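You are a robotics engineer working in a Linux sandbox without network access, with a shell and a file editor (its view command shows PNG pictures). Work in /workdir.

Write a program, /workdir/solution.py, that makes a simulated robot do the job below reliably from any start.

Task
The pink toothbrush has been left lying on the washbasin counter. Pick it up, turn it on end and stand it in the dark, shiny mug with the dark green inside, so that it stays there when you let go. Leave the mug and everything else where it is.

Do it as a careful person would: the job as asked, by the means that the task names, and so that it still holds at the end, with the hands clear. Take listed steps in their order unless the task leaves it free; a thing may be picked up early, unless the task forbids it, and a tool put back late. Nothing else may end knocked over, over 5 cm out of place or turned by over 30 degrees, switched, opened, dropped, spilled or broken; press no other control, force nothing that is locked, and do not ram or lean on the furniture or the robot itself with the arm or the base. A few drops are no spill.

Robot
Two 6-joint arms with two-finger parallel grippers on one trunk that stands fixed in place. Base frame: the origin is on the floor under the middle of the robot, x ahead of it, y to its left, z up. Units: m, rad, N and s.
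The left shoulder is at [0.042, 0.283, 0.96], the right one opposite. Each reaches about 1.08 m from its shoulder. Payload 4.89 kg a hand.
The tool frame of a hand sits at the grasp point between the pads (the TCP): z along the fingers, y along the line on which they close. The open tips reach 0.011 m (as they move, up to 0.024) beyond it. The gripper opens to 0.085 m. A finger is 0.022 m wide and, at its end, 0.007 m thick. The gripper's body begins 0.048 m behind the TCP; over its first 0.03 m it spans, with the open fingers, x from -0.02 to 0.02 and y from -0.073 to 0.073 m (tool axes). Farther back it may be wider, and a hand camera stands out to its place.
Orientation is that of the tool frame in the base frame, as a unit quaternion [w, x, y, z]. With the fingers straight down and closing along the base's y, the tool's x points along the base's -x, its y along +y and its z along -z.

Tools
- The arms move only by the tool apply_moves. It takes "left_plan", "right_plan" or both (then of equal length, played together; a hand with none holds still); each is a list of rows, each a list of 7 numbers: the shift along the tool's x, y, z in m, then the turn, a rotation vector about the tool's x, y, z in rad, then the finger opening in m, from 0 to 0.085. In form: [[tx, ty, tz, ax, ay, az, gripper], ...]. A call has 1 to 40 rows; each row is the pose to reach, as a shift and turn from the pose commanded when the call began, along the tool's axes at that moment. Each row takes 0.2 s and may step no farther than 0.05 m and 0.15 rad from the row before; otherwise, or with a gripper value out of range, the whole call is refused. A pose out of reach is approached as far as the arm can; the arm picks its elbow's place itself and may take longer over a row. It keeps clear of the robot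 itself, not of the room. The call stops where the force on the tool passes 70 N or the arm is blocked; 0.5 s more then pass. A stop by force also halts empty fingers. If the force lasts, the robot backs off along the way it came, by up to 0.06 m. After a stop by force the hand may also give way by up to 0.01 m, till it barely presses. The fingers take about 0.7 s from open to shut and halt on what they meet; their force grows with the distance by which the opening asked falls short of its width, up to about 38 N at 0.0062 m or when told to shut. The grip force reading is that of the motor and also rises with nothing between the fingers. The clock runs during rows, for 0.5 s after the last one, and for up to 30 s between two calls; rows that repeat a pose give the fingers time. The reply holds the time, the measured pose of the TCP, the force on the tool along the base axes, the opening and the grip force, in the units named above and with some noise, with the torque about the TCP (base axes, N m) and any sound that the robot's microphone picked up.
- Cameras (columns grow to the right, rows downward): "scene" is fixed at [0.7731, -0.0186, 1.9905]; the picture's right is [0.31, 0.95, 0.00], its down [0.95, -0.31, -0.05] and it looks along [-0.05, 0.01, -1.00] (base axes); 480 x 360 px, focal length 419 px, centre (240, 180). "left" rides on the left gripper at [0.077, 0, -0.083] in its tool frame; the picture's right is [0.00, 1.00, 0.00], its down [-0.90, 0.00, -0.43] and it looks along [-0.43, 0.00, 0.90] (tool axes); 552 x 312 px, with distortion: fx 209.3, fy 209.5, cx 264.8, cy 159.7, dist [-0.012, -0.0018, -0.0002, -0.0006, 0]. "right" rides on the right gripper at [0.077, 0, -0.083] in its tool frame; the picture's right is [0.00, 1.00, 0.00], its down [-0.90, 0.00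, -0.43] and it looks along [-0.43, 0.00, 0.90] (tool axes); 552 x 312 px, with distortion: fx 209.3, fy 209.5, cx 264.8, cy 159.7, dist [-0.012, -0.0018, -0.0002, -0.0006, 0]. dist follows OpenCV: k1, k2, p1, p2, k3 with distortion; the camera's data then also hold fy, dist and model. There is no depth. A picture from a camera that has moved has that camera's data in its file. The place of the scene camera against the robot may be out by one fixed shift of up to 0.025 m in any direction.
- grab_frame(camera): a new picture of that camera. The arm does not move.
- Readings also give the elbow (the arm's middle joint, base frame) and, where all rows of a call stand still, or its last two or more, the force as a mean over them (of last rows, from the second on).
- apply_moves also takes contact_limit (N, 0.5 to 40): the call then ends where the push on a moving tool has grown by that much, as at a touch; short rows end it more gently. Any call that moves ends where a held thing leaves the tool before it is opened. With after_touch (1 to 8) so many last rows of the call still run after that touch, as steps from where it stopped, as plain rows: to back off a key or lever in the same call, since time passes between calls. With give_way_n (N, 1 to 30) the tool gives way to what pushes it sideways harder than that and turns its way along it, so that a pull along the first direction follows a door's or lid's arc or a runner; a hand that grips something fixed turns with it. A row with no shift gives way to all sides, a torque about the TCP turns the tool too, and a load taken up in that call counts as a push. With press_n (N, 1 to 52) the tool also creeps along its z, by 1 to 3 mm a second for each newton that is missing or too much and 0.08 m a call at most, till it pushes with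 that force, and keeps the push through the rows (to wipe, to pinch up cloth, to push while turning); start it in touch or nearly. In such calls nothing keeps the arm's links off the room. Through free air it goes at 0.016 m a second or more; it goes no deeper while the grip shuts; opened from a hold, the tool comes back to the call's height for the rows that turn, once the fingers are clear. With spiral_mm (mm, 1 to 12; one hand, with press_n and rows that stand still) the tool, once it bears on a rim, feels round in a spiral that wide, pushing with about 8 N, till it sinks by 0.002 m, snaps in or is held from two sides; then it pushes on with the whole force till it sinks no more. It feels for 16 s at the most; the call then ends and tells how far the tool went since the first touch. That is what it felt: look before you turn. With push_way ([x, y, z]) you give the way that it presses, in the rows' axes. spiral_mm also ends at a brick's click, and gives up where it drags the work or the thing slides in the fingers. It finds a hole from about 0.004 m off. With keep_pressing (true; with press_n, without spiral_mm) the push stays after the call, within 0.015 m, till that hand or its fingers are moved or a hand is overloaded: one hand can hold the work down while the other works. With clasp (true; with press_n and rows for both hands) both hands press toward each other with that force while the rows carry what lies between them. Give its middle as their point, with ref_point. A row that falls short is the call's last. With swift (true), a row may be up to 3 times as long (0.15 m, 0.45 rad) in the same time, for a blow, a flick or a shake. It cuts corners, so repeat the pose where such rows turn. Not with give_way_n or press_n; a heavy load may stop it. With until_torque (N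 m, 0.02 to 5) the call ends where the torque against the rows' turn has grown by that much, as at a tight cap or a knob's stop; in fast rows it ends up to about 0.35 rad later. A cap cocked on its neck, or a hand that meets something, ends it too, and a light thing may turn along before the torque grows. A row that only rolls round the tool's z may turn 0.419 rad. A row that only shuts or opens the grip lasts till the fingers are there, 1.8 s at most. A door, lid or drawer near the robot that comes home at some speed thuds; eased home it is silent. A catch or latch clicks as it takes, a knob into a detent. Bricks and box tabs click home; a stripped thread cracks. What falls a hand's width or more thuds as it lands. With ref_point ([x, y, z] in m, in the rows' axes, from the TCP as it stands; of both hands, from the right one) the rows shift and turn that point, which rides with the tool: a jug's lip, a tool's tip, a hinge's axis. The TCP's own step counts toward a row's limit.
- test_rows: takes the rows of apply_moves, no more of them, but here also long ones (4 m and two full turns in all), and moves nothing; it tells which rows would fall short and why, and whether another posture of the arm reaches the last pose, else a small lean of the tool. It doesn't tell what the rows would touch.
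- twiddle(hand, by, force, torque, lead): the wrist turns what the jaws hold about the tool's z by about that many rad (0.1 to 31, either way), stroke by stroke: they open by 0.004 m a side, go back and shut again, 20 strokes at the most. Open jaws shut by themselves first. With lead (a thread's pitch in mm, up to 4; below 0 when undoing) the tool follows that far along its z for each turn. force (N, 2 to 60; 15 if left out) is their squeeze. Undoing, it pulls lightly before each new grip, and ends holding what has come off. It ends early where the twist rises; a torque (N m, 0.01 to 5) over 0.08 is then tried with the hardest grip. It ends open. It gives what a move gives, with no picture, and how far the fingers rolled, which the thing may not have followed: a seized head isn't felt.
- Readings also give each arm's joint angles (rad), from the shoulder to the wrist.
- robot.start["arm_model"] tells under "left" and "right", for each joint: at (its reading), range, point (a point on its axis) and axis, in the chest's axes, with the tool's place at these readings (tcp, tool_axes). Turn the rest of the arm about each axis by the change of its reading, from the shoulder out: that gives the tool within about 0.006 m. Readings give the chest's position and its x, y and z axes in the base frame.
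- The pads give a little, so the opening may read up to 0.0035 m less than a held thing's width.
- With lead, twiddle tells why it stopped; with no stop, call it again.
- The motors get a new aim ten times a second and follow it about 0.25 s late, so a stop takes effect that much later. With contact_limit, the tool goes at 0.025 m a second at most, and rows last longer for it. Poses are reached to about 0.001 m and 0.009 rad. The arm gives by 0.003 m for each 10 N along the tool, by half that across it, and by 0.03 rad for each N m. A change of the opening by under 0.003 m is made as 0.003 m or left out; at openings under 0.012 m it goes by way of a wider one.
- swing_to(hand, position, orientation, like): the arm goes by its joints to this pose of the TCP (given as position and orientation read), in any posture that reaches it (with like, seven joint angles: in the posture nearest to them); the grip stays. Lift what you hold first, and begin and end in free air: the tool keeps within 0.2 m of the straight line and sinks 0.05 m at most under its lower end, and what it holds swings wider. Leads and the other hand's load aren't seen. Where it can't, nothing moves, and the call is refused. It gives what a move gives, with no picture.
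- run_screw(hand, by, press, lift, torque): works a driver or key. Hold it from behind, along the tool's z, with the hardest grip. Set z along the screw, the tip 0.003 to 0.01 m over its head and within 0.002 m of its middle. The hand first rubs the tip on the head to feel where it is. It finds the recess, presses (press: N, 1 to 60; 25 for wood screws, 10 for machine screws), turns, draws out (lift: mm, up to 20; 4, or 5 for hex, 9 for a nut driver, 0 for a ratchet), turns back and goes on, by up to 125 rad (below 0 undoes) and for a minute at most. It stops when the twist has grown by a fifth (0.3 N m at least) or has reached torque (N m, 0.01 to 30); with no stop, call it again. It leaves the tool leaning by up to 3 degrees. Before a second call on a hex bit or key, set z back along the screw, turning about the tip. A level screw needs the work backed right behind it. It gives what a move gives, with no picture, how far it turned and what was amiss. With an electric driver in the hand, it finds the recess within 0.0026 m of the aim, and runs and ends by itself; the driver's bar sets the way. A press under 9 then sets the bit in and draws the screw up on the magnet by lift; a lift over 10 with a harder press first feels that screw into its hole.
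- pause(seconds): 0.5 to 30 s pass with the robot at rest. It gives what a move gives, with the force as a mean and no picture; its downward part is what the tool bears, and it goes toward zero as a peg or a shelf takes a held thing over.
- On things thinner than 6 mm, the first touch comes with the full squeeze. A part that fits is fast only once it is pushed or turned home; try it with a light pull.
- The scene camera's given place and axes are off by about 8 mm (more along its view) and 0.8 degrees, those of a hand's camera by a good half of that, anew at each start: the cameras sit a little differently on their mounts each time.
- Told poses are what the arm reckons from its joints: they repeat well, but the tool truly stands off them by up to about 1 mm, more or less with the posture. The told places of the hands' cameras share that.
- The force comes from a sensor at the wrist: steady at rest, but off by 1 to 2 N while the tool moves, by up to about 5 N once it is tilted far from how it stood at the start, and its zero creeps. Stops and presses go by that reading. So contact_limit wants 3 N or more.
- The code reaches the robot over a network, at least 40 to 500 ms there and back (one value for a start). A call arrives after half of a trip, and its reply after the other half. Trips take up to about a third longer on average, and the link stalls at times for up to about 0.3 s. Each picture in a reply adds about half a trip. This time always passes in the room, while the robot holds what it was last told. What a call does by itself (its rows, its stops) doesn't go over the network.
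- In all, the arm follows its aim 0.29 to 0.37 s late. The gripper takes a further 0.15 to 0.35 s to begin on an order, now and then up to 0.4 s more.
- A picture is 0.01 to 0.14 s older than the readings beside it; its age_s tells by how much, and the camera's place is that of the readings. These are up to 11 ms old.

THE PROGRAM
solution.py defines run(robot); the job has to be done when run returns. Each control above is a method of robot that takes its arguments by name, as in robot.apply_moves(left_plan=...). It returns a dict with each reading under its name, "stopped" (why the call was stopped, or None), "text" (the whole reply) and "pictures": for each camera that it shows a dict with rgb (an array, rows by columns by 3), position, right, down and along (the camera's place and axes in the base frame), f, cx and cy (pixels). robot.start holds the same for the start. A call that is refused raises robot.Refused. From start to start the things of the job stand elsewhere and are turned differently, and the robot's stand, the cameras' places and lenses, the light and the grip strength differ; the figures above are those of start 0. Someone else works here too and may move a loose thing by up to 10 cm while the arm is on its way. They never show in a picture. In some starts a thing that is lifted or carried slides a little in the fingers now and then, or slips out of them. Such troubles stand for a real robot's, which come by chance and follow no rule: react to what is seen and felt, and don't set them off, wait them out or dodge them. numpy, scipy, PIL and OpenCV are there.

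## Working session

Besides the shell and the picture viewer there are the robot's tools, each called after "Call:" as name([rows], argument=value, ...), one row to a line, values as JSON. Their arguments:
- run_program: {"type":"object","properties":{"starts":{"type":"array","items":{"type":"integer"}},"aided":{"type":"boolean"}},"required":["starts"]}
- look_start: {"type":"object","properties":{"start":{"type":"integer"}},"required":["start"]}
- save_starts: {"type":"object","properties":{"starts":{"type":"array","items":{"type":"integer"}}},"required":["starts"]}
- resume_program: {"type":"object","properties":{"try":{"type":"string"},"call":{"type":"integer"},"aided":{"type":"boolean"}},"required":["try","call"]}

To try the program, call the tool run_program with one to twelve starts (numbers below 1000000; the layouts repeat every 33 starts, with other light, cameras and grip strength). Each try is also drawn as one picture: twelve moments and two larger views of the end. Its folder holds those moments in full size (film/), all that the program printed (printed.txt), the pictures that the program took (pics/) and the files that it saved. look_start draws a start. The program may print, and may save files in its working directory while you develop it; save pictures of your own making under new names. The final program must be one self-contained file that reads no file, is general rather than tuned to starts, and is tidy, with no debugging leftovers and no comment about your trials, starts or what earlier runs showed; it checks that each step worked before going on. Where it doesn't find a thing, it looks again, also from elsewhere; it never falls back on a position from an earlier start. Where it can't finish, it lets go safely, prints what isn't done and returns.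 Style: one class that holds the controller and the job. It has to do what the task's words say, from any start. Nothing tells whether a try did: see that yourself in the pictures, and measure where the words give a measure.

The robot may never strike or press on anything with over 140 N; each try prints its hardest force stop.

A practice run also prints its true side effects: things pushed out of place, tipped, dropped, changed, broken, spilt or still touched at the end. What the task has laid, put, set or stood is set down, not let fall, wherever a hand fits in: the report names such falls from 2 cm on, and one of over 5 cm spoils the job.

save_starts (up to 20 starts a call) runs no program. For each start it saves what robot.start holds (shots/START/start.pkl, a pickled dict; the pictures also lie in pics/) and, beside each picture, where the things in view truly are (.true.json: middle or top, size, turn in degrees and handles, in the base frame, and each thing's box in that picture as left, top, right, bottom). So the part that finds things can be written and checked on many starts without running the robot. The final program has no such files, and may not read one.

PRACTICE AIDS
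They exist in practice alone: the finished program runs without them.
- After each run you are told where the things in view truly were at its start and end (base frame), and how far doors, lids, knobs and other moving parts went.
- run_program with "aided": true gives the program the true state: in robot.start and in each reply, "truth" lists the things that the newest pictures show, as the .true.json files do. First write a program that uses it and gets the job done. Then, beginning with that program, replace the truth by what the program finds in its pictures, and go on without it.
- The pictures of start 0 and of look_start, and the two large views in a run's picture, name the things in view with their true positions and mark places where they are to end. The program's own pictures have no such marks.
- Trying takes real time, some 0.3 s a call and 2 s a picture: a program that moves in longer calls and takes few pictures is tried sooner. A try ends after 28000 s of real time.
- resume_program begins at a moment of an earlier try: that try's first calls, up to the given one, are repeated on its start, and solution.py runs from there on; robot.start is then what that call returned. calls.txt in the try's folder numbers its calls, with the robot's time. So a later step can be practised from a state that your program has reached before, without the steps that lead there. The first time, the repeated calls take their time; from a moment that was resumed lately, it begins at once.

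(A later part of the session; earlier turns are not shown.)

```bash
cd /workdir && cat dev/top.py
```

```text
"""Stands the pink toothbrush, handle down, in the mug on the washbasin counter."""
import itertools
from collections import namedtuple

import cv2
import numpy as np
from scipy.optimize import minimize
from scipy.spatial import cKDTree
from scipy.spatial.transform import Rotation, Slerp

UP = np.array([0.0, 0.0, 1.0])
HANDS = ("left", "right")

# The washstand's measures in its own frame: the origin is on the floor under the middle of the
# basin, x points to the mirror, y along the counter to the side wall. Its place is found by sight.
COUNTER_TOP = 0.837
COUNTER_X = (-0.215, 0.185)
COUNTER_Y = (-0.415, 0.395)
BASIN_RADII = np.array([0.175, 0.232])
BASIN_LIP = 0.012
BOWL_MIDDLE = np.array([-0.027, 0.0])
BOWL_RADII = np.array([0.125, 0.205])
BOWL_DEPTH = 0.125
KEEP_OUT = np.array([                               # lower and upper corners
    [[0.200, -2.00, 0], [0.500, 1.00, 3.00]],       # mirror wall
    [[-1.50, 0.415, 0], [0.500, 1.00, 3.00]],       # side wall
    [[0.180, -0.42, 0], [0.300, 0.42, 1.02]],       # back ledge with the vials
    [[-0.215, 0.39, 0], [0.200, 0.42, 0.90]],       # side ledge
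    [[0.015, -0.03, 0.885], [0.19, 0.035, 0.975]],  # tap
    [[0.100, -0.03, 0], [0.190, 0.125, 0.89]],      # tap's foot and soap
    [[0.085, -0.40, 0], [0.175, -0.24, 0.885]],     # dish
    [[-0.035, 0.23, 0], [0.030, 0.29, 0.96]],       # clear jar
    [[-0.020, 0.28, 0], [0.190, 0.40, 1.00]],       # bottles
    [[0.105, 0.17, 0], [0.190, 0.40, 1.01]],        # bottle and tray
    [[0.060, -0.95, 0], [0.250, -0.59, 1.13]],      # cleaners on the cistern
    [[-0.050, -0.95, 0], [0.250, -0.47, 0.88]],     # cistern and raised toilet lid
])

TRUNK = np.array([                                  # the robot's own, in the base frame
    [[-0.10, -0.55, 0], [0.18, 0.55, 0.82]],
    [[-0.10, -0.05, 0], [0.12, 0.05, 2.00]],
    [[-0.02, 0.34, 0], [0.14, 0.50, 1.03]],
    [[-0.02, -0.50, 0], [0.14, -0.34, 1.03]],
])

BRUSH_LENGTH = 0.184
PINK_LENGTH = 0.154
BRUSH_PROFILE = ([0, 0.055, 0.11, 0.154], [0.004, 0.007, 0.006, 0.0025])  # half width along the handle
BRUSH_AXIS_HEIGHT = 0.005
BRUSH_BALANCE = 0.08      # from the handle's end
NECK_GRIP = 0.128         # leaves the fingers above the rim when the brush stands in the mug
MUG_RADIUS = 0.047
MUG_BORE = 0.0455
MUG_HEIGHT = 0.100
MUG_FLOOR = 0.005
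LEAN = np.radians(15)     # of the standing brush, toward the hand

FINGER_REACH = 0.024      # of the nearly shut finger tips beyond the TCP
FINGER_HALF_WIDTH = 0.011
WIDE, AJAR, SHUT = 0.085, 0.034, 0.0
CAMERA_IN_TOOL = np.array([0.077, 0, -0.083])
CAMERA_PITCH = np.arctan2(0.43, 0.90)
WRIST_TO_TCP = 0.242
STAND_OFF = 0.07
LIFT = 0.03
HOVER = MUG_HEIGHT + 0.015
MUG_LOOK = 0.08
EMPTY_GAP = 0.002
SNUG, PATH_MARGIN, ENOUGH_ROOM = 0.008, 0.025, 0.035

BRUSH_SEEN, MUG_SEEN, WASHSTAND_SEEN = 0.45, 0.3, 0.45   # least match scores
ROUNDS = 8

Arm = namedtuple("Arm", "used at limits points axes tool")
Brush = namedtuple("Brush", "foot axis")                 # the handle's end and the way to the head
Grip = namedtuple("Grip", "station pitch roll skew camera_side")


class Setback(Exception):
    """A step did not work out; the job is taken up again from what is then seen."""


# ---------------------------------------------------------------- geometry

def unit(vector):
    return np.asarray(vector, float) / np.linalg.norm(vector)


def reject(vector, axis):
    return vector - (vector @ axis) * axis


def turn(vector):
    return Rotation.from_rotvec(vector).as_matrix()


def turn_between(start, end):
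    return Rotation.from_matrix(start[:3, :3].T @ end[:3, :3]).as_rotvec()


def angle_about(axis, start, end):
    start, end = reject(start, axis), reject(end, axis)
    return np.arctan2(np.cross(start, end) @ axis, start @ end)


def heading(yaw):
    return np.stack([np.cos(yaw), np.sin(yaw), np.zeros_like(yaw)], -1)


def make_pose(position, rotation):
    pose = np.eye(4)
    pose[:3, :3], pose[:3, 3] = rotation, position
    return pose


def level_pose(x, y, yaw):
    return make_pose([x, y, 0], turn(yaw * UP))


def axes_from(z, x):
    x = unit(reject(x, z))
    return np.column_stack([x, np.cross(z, x), z])


def shifted(pose, shift):
    return make_pose(pose[:3, 3] + shift, pose[:3, :3])


def backed_off(pose, distance):
    return shifted(pose, -distance * pose[:3, 2])


def apply(pose, points):
    return np.asarray(points) @ pose[:3, :3].T + pose[:3, 3]


def carried(pose, brush):
    return Brush(apply(pose, brush.foot), pose[:3, :3] @ brush.axis)


def brush_point(brush, station):
    return brush.foot + np.multiply.outer(station, brush.axis)


def level_grid(xs, ys, height):
    x, y = np.meshgrid(xs, ys, indexing="ij")
    return np.stack([x, y, np.full_like(x, height)], -1)


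def bowl_radius(spots):
    """Below 1 for washstand-frame points over the bowl."""
    return np.linalg.norm((spots[..., :2] - BOWL_MIDDLE) / BOWL_RADII, axis=-1)


def basin_radius(spots):
    """Below 1 for washstand-frame points over the basin, lip included."""
    return np.linalg.norm(spots[..., :2] / BASIN_RADII, axis=-1)


def support_height(spots):
    """Height of the counter or of the bowl under washstand-frame points."""
    return COUNTER_TOP - BOWL_DEPTH * (1 - np.minimum(bowl_radius(spots), 1) ** 2.5)


def basin_surface():
    spots = level_grid(np.arange(-0.18, 0.18, 0.006), np.arange(-0.24, 0.24, 0.006), 0).reshape(-1, 3)
    spots = spots[basin_radius(spots) < 0.98]
    spots[:, 2] = support_height(spots) + BASIN_LIP * np.minimum(bowl_radius(spots), 1) ** 4
    return cKDTree(spots)


def box_distance(boxes, points):
    beyond = np.maximum(boxes[:, None, 0] - points, points - boxes[:, None, 1])
    return np.linalg.norm(np.maximum(beyond, 0), axis=-1).min(0)


def sphere_gap(some, others):
    return (np.linalg.norm(some[:, None, :3] - others[:, :3], axis=-1) - some[:, 3:] - others[:, 3]).min()


def spaced(poses, shift_step, turn_step):
    """Evenly spaced poses along a path, without its first."""
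    lengths = [max(np.linalg.norm(b[:3, 3] - a[:3, 3]) / shift_step, np.linalg.norm(turn_between(a, b)) / turn_step)
               for a, b in zip(poses, poses[1:])]
    marks = np.cumsum(np.maximum([0] + lengths, 1e-6))
    at = np.linspace(marks[0], marks[-1], int(np.ceil(marks[-1])) + 1)[1:]
    poses = np.array(poses)
    positions = np.column_stack([np.interp(at, marks, poses[:, i, 3]) for i in range(3)])
    rotations = Slerp(marks, Rotation.from_matrix(poses[:, :3, :3]))(at).as_matrix()
    return [make_pose(*pair) for pair in zip(positions, rotations)]


# ---------------------------------------------------------------- the arms

def read_arm(model, chest):
    used = [i for i, axis in enumerate(model["axis"]) if np.any(axis)]
    axes = np.array([chest[:3, :3] @ unit(model["axis"][i]) for i in used])
    tool = make_pose(model["tcp"], Rotation.from_matrix(np.transpose(model["tool_axes"])).as_matrix())
    return Arm(used, np.array(model["at"])[used], np.array(model["range"])[used],
               apply(chest, np.array(model["point"])[used]), axes, chest @ tool)


def forward(arm, joints):
    """The tool's pose, and a point and the direction of each joint's axis."""
    motion, points, axes = np.eye(4), [], []
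    for rotation, point, axis in zip(turn(arm.axes * (joints - arm.at)[:, None]), arm.points, arm.axes):
        points.append(apply(motion, point))
        axes.append(motion[:3, :3] @ axis)
        motion = motion @ make_pose(point - rotation @ point, rotation)
    return motion @ arm.tool, np.array(points), np.array(axes)


def inverse(arm, pose):
    """Joint angles for a tool pose with the elbow up and the wrist unflipped, or None."""
    base, shoulder, elbow, wrist = arm.points[:4]
    normal, tool_x, tool_z = arm.axes[1], arm.tool[:3, 0], arm.tool[:3, 2]
    centre_at_rest, centre = backed_off(arm.tool, WRIST_TO_TCP)[:3, 3], backed_off(pose, WRIST_TO_TCP)[:3, 3]
    offset, spoke = (centre_at_rest - base) @ normal, reject(centre - base, arm.axes[0])
    if np.linalg.norm(spoke) < abs(offset) + 0.03:
        return None
    outward = unit(reject(reject(centre_at_rest - base, arm.axes[0]), normal))
    swing = angle_about(arm.axes[0], offset * normal + np.sqrt(spoke @ spoke - offset ** 2) * outward, spoke)
    unswing = turn(-swing * arm.axes[0])
    centre, x, z = base + unswing @ (centre - base), unswing @ pose[:3, 0], unswing @ pose[:3, 2]
    if abs(z @ normal) > 0.9:
        return None
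    pitch = angle_about(normal, tool_z, z)
    pitched = turn(pitch * normal)
    span = reject(centre + pitched @ (wrist - centre_at_rest) - shoulder, normal)
    upper, fore = reject(elbow - shoulder, normal), reject(wrist - elbow, normal)
    a, b, c = np.linalg.norm([upper, fore, span], axis=1)
    if not abs(a - b) < c < a + b:
        return None
    raised = np.sign(angle_about(normal, upper + fore, upper)) * np.arccos((a * a + c * c - b * b) / (2 * a * c))
    new_upper = turn(raised * normal) @ span * a / c
    lift, reach = angle_about(normal, upper, new_upper), angle_about(normal, fore, span - new_upper)
    sway = angle_about(arm.axes[4], tool_z, pitched.T @ z)
    roll = angle_about(arm.axes[5], tool_x, turn(-sway * arm.axes[4]) @ pitched.T @ x)
    in_plane = np.array([lift, reach - lift, pitch - reach]) * np.sign(arm.axes[1:4] @ normal)
    middle = arm.limits.mean(1)
    joints = (arm.at + [swing, *in_plane, sway, roll] - middle + np.pi) % (2 * np.pi) + middle - np.pi
    return joints if joint_slack(arm, joints) > 0.11 else None


def joint_slack(arm, joints):
    return np.minimum(joints - arm.limits[:, 0], arm.limits[:, 1] - joints).min()


def hand_spheres(opening):
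    """Rows of x, y, z, radius in the tool frame; the first eight are the fingers' pads."""
    half = opening / 2
    pads = [[x, side * (half + 0.004), z, 0.006] for side in (-1, 1) for x in (-0.006, 0.006) for z in (0.018, 0.004)]
    links = [[0, side * y, z, radius] for side in (-1, 1)
             for y, z, radius in ((half + 0.006, -0.012, 0.013), (half + 0.012, -0.032, 0.016),
                                  (0.034 + half / 2, -0.06, 0.019))]
    body = [[0, 0, -0.085, 0.04], [0, 0, -0.125, 0.043], [0, 0, -0.17, 0.045], [0, 0, -0.21, 0.05],
            [*(CAMERA_IN_TOOL + [0.004, 0, -0.009]), 0.03]]
    return np.array(pads + links + body)


def arm_spheres(arm, joints, in_tool):
    """Rows of x, y, z, radius: those that ride on the tool, then the links."""
    pose, points, axes = forward(arm, joints)
    centre = backed_off(pose, WRIST_TO_TCP)[:3, 3]
    elbow = points[1] + reject(points[2] - points[1], axes[1])
    links = [(points[1], elbow, 0.065, 7), (points[2], points[3], 0.055, 7),
             (points[3], points[4], 0.06, 3), (points[4], centre, 0.06, 2)]
    return np.vstack([np.column_stack([apply(pose, in_tool[:, :3]), in_tool[:, 3]])]
                     + [np.linspace([*a, radius], [*b, radius], count) for a, b, radius, count in links])


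def grasp_pose(brush, grip):
    """Tool pose with the finger tips just under the brush; pitch leans the hand over the head."""
    axis = turn(grip.skew * UP) @ brush.axis
    down = turn(grip.roll * axis) @ unit(reject(-UP, axis))
    z = np.cos(grip.pitch) * down - np.sin(grip.pitch) * axis
    to_handle = unit(reject(-axis, z))
    lowest = FINGER_REACH * z - FINGER_HALF_WIDTH * np.clip(grip.pitch / 0.25, -1, 1) * to_handle
    position = brush_point(brush, grip.station) + (BRUSH_AXIS_HEIGHT - 0.001) * down - lowest
    return make_pose(position, axes_from(z, grip.camera_side * to_handle))


def centred(brush, station):
    """A brush in the tool frame, as the closing fingers line it up."""
    axis = unit(brush.axis * [1, 0, 1])
    return Brush(brush_point(brush, station) * [1, 0, 1] - station * axis, axis)


def holding_pose(held, brush, facing):
    """Tool pose that brings the held brush to a given place, the fingers pointing as near to facing as may be."""
    rotation = axes_from(brush.axis, facing) @ axes_from(held.axis, UP).T
    return make_pose(brush.foot - rotation @ held.foot, rotation)


# ---------------------------------------------------------------- cameras

def camera_axes(pic):
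    return np.array([pic["right"], pic["down"], pic["along"]], float)


def project(pic, points):
    """Pixels of base-frame points; far outside the picture for points behind the camera."""
    k1, k2, p1, p2, k3 = pic.get("dist", np.zeros(5))
    local = (np.asarray(points) - pic["position"]) @ camera_axes(pic).T
    depth = np.maximum(local[..., 2], 1e-3)
    x, y = local[..., 0] / depth, local[..., 1] / depth
    r2 = np.minimum(x * x + y * y, 3.0)
    scale = 1 + r2 * (k1 + r2 * (k2 + r2 * k3))
    u = pic["cx"] + pic["f"] * (x * scale + 2 * p1 * x * y + p2 * (r2 + 2 * x * x))
    v = pic["cy"] + pic.get("fy", pic["f"]) * (y * scale + p1 * (r2 + 2 * y * y) + 2 * p2 * x * y)
    return np.where(local[..., 2:] > 0.01, np.stack([u, v], -1), -1e4)


def sample(pic, image, points):
    """Values of an image at base-frame points, NaN outside the picture."""
    pixels = np.clip(project(pic, points), -1e4, 1e4).astype(np.float32)
    values = cv2.remap(np.asarray(image, np.float32), pixels.reshape(-1, pixels.shape[-2], 2), None,
                       cv2.INTER_LINEAR, borderMode=cv2.BORDER_CONSTANT, borderValue=(np.nan,) * 4)
    return values.reshape(pixels.shape[:-1] + image.shape[2:])


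def mean_seen(values):
    return np.nan_to_num(values).mean()


def triangulate(sightings):
    """The point nearest to the rays, each given by a camera's place and a point on the ray."""
    across = [np.eye(3) - np.outer(unit(point - eye), unit(point - eye)) for eye, point in sightings]
    return np.linalg.solve(sum(across), sum(m @ eye for m, (eye, _) in zip(across, sightings)))


def climb(score, steps):
    """(score, parameters) at the peak near zero of a vectorised score, by ever finer grids."""
    best, steps = np.zeros(len(steps)), np.array(steps, float)
    lattice = np.array(list(itertools.product(range(-2, 3), repeat=len(steps))))
    for _ in range(6):
        trials = best + lattice * steps
        scores = score(trials)
        best, steps = trials[scores.argmax()], steps * 0.55
    return scores.max(), best


# ---------------------------------------------------------------- finding the washstand

def washstand_cue(pic):
    """Per pixel: how bright it is, and how much bluer than the picture's bright parts."""
    rgb = cv2.GaussianBlur(pic["rgb"].astype(np.float32), (0, 0), 0.8)
    grey = rgb.mean(2)
    bright = np.clip(grey / max(np.percentile(grey, 92), 1), 0, 1)
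    blue = (rgb[..., 2] - rgb[..., 0]) / (grey + 20)
    blue = np.clip((blue - np.percentile(blue[bright >= 0.7 * bright.max()], 25)) / 0.2, 0, 1)
    return np.dstack([bright, blue * np.clip(2 * bright - 0.6, 0, 1)])


def spot_washstand(pic):
    """Rough (x, y, yaw) of the washstand: a blue oval in a bright slab whose front faces the robot."""
    step = 0.0125
    grid = level_grid(np.arange(-0.6, 1.9, step), np.arange(-1.6, 1.6, step), COUNTER_TOP)
    cue = sample(pic, washstand_cue(pic), grid)
    bright, blue = np.nan_to_num(cue[..., 0] - 0.55), np.nan_to_num(cue[..., 1] - 0.4)
    span = np.arange(-40, 41) * step
    found = []
    for yaw in np.radians(np.arange(-180, 180, 5)):
        local = level_grid(span, span, 0) @ turn(yaw * UP)
        x, y = local[..., 0], local[..., 1]
        beside = (y > COUNTER_Y[0]) & (y < COUNTER_Y[1])
        slab = beside & (x > COUNTER_X[0]) & (x < COUNTER_X[1])
        floor = beside & (x <= COUNTER_X[0]) & (x > COUNTER_X[0] - 0.12)
        basin = basin_radius(local) < 1
        score = (cv2.filter2D(blue, -1, basin / basin.sum() - (slab & ~basin) / (slab & ~basin).sum())
                 + 0.5 * cv2.filter2D(bright, -1, slab / slab.sum() - floor / floor.sum()))
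        score[(grid @ heading(yaw) < -COUNTER_X[0]) | (np.hypot(grid[..., 0], grid[..., 1]) > 1.3)] = -1
        x, y, _ = grid[np.unravel_index(score.argmax(), score.shape)]
        found.append((score.max(), x, y, yaw))
    return max(found)[1:]


def fit_washstand(pic, guess):
    """(score, (x, y, yaw)), refined on the basin's outline and the counter's two free edges."""
    cue = washstand_cue(pic)
    ring = heading(np.linspace(0, 2 * np.pi, 90, endpoint=False))
    front = level_grid([COUNTER_X[0]], np.linspace(*COUNTER_Y, 45), 0)[0]
    end = level_grid(np.linspace(*COUNTER_X, 25), [COUNTER_Y[0]], 0)[:, 0]
    outline = np.vstack([ring * [*BASIN_RADII, 0], front, end]) + COUNTER_TOP * UP
    inward = np.vstack([-ring, np.tile([1, 0, 0], (len(front), 1)), np.tile([0, 1, 0], (len(end), 1))])

    def misfit(place, reach):
        offsets = np.linspace(0.2, 1, 5)[:, None, None] * reach * inward
        pose = level_pose(*place)
        step = sample(pic, cue, apply(pose, outline + offsets)) - sample(pic, cue, apply(pose, outline - offsets))
        return -mean_seen(step[:, :len(ring), 1]) - mean_seen(step[:, len(ring):, 0])

    place = np.array(guess, float)
    for reach in (0.05, 0.015):
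        simplex = place + np.vstack([np.zeros(3), np.diag([0.5, 0.5, 1.5]) * reach])
        result = minimize(misfit, place, args=(reach,), method="Nelder-Mead",
                          options={"initial_simplex": simplex, "xatol": 3e-4, "fatol": 1e-3})
        place = result.x
    return -result.fun, place


def tints(pic, stand):
    """Per pixel: log red/green, log blue/green and brightness, all relative to the bare counter."""
    rgb = cv2.GaussianBlur(pic["rgb"].astype(np.float32), (0, 0), 0.6)
    spots = level_grid(np.linspace(*COUNTER_X, 30), np.linspace(*COUNTER_Y, 60), COUNTER_TOP)
    bare = sample(pic, rgb, apply(stand, spots))[basin_radius(spots) > 1.05]
    bare = bare[np.nan_to_num(bare).mean(1) > 0.4 * np.percentile(rgb, 90)]
    if len(bare) < 10:
        bare = rgb.reshape(-1, 3)
    white = np.median(bare[bare.mean(1) >= np.median(bare.mean(1))], axis=0)
    logs = np.log(rgb / np.maximum(white, 1) + 0.06)
    return logs[..., 0] - logs[..., 1], logs[..., 2] - logs[..., 1], np.exp(logs.mean(2))


# ---------------------------------------------------------------- finding the mug

def spot_mug(pic, stand):
    """(score, middle of the rim) of the best dark green opening of the mug's size over the counter."""
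    red, blue, light = tints(pic, stand)
    green = np.minimum.reduce([-red, 0.25 + 2 * (blue - red), 0.12 - 3 * blue])
    green = np.clip(green / 0.3, 0, 1) * np.clip((0.65 - light) / 0.2, 0, 1)
    cue = green + 0.3 * np.clip((0.55 - light) / 0.2, 0, 1) * (cv2.dilate(green, np.ones((15, 15))) > 0.5)
    step = 0.003
    grid = apply(stand, level_grid(np.arange(COUNTER_X[0] - 0.1, COUNTER_X[1] + 0.06, step),
                                   np.arange(COUNTER_Y[0] - 0.06, COUNTER_Y[1] + 0.1, step),
                                   COUNTER_TOP + MUG_HEIGHT))
    span = np.arange(-21, 22) * step
    radius = np.hypot(*np.meshgrid(span, span))
    inside, around = radius < MUG_BORE, (radius > MUG_RADIUS) & (radius < MUG_RADIUS + 0.015)
    score = cv2.filter2D(np.nan_to_num(sample(pic, cue, grid)), -1, inside / inside.sum() - around / around.sum())
    start = grid[np.unravel_index(score.argmax(), score.shape)]
    ring = heading(np.linspace(0, 2 * np.pi, 72, endpoint=False))
    offsets = np.linspace(0.0005, 0.006, 5)[:, None, None]

    def rim_contrast(shifts):
        middles = (start + np.pad(shifts, ((0, 0), (0, 1))))[:, None, None]
        contrast = (sample(pic, cue, middles + (MUG_BORE - offsets) * ring)
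                    - sample(pic, cue, middles + (MUG_BORE + offsets) * ring))
        return np.nan_to_num(contrast).mean((1, 2))

    sharpness, shift = climb(rim_contrast, [0.004, 0.004])
    return min(score.max(), sharpness), start + [*shift, 0]


# ---------------------------------------------------------------- finding the brush

def brush_cue(pic, stand):
    """Per pixel: how pink it is, like the handle, and how blue, like the bristles."""
    red, blue, light = tints(pic, stand)
    pink = np.minimum.reduce([red + blue, 2.5 * red, 2.5 * blue + 0.15])
    return np.dstack([np.maximum(pink, -0.02), blue - red]) * np.clip((light - 0.13) / 0.1, 0, 1)[..., None]


def ridge(pic, cue, feet, axes, stations):
    """How far the cue stands out from both sides, -1 to 1, at stations along supposed brushes."""
    middle = feet[:, None] + stations[:, None] * axes[:, None]
    across = np.cross(axes[:, None], middle - pic["position"])
    across /= np.linalg.norm(across, axis=-1, keepdims=True)
    pixel = np.linalg.norm(middle - pic["position"], axis=-1, keepdims=True) / pic["f"]
    half = np.interp(stations, *BRUSH_PROFILE, left=0.004, right=0.005)[:, None]

    def lanes(offsets):
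        return np.mean([sample(pic, cue, middle + offset * across) for offset in offsets], 0)

    core = lanes([k * half for k in (-0.8, -0.4, 0, 0.4, 0.8)])
    sides = [lanes([side * (half + 0.001 + k * pixel) for k in (1.5, 3)]) for side in (-1, 1)]
    return np.nan_to_num(np.tanh((core - np.maximum(*sides)) / 0.1))


def handle_match(pic, cue, feet, axes, first=-0.015, last=BRUSH_LENGTH):
    """Scores of supposed brushes between two stations: pink along the handle and nowhere beyond it."""
    stations = np.arange(first, last, 0.002)
    pink = ridge(pic, cue, feet, axes, stations)[..., 0]
    handle = (stations > 0) & (stations < PINK_LENGTH)
    return (pink[:, handle].sum(1) - np.maximum(pink[:, ~handle], 0).sum(1)) / handle.sum()


def bristle_match(pic, cue, brush):
    stations = np.arange(PINK_LENGTH + 0.004, BRUSH_LENGTH, 0.002)
    return ridge(pic, cue, brush.foot[None], brush.axis[None], stations)[..., 1].mean()


def fit_brush(pic, cue, brush):
    """(score, brush) near a guess; its slope stays, its distance follows from its apparent length."""
    middle = brush_point(brush, PINK_LENGTH / 2)
    sight = middle - pic["position"]

    def moved(change):
        axes = turn(np.outer(change[:, 2], UP)) @ brush.axis
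        middles = middle + change[:, :3] * [1, 1, 0] + np.outer(change[:, 3], sight)
        return middles - axes * PINK_LENGTH / 2, axes

    score, change = climb(lambda trials: handle_match(pic, cue, *moved(trials)), [0.003, 0.003, 0.03, 0.025])
    feet, axes = moved(change[None])
    return score, Brush(feet[0], axes[0])


def spot_brush(pic, stand):
    """(score, lead over the same brush end for end, brush) of the best match on the counter or in the bowl."""
    cue = brush_cue(pic, stand)
    step = 0.003
    spots = level_grid(np.arange(COUNTER_X[0] - 0.13, COUNTER_X[1] + 0.11, step),
                       np.arange(COUNTER_Y[0] - 0.13, COUNTER_Y[1] + 0.11, step), 0)
    spots[..., 2] = support_height(spots) + BRUSH_AXIS_HEIGHT
    on_counter = ((spots[..., :2] > [COUNTER_X[0] - 0.02, COUNTER_Y[0] - 0.02])
                  & (spots[..., :2] < [COUNTER_X[1], COUNTER_Y[1]])).all(-1)
    pink = np.tanh(np.nan_to_num(sample(pic, cue[..., 0], apply(stand, spots))) / 0.1)
    span = np.arange(-30, 31) * step
    found = []
    for yaw in np.radians(np.arange(0, 180, 4)):
        local = level_grid(span, span, 0) @ turn(yaw * UP)
        lanes = [(abs(local[..., 0]) < PINK_LENGTH / 2) & (abs(local[..., 1] - off) < 0.005)
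                 for off in (0, -0.016, 0.016)]
        core, one_side, other_side = (cv2.filter2D(pink, -1, lane / lane.sum()) for lane in lanes)
        score = np.where(on_counter, core - np.maximum(one_side, other_side), -1)
        found.append((score.max(), yaw, spots[np.unravel_index(score.argmax(), score.shape)]))
    _, yaw, middle = max(found, key=lambda item: item[0])
    fits = []
    for axis in (heading(yaw), -heading(yaw)):
        score, brush = fit_brush(pic, cue, carried(stand, Brush(middle - axis * PINK_LENGTH / 2, axis)))
        fits.append((score + 0.25 * bristle_match(pic, cue, brush), brush))
    (worse, _), (score, brush) = sorted(fits, key=lambda item: item[0])
    return score, score - worse, brush
```

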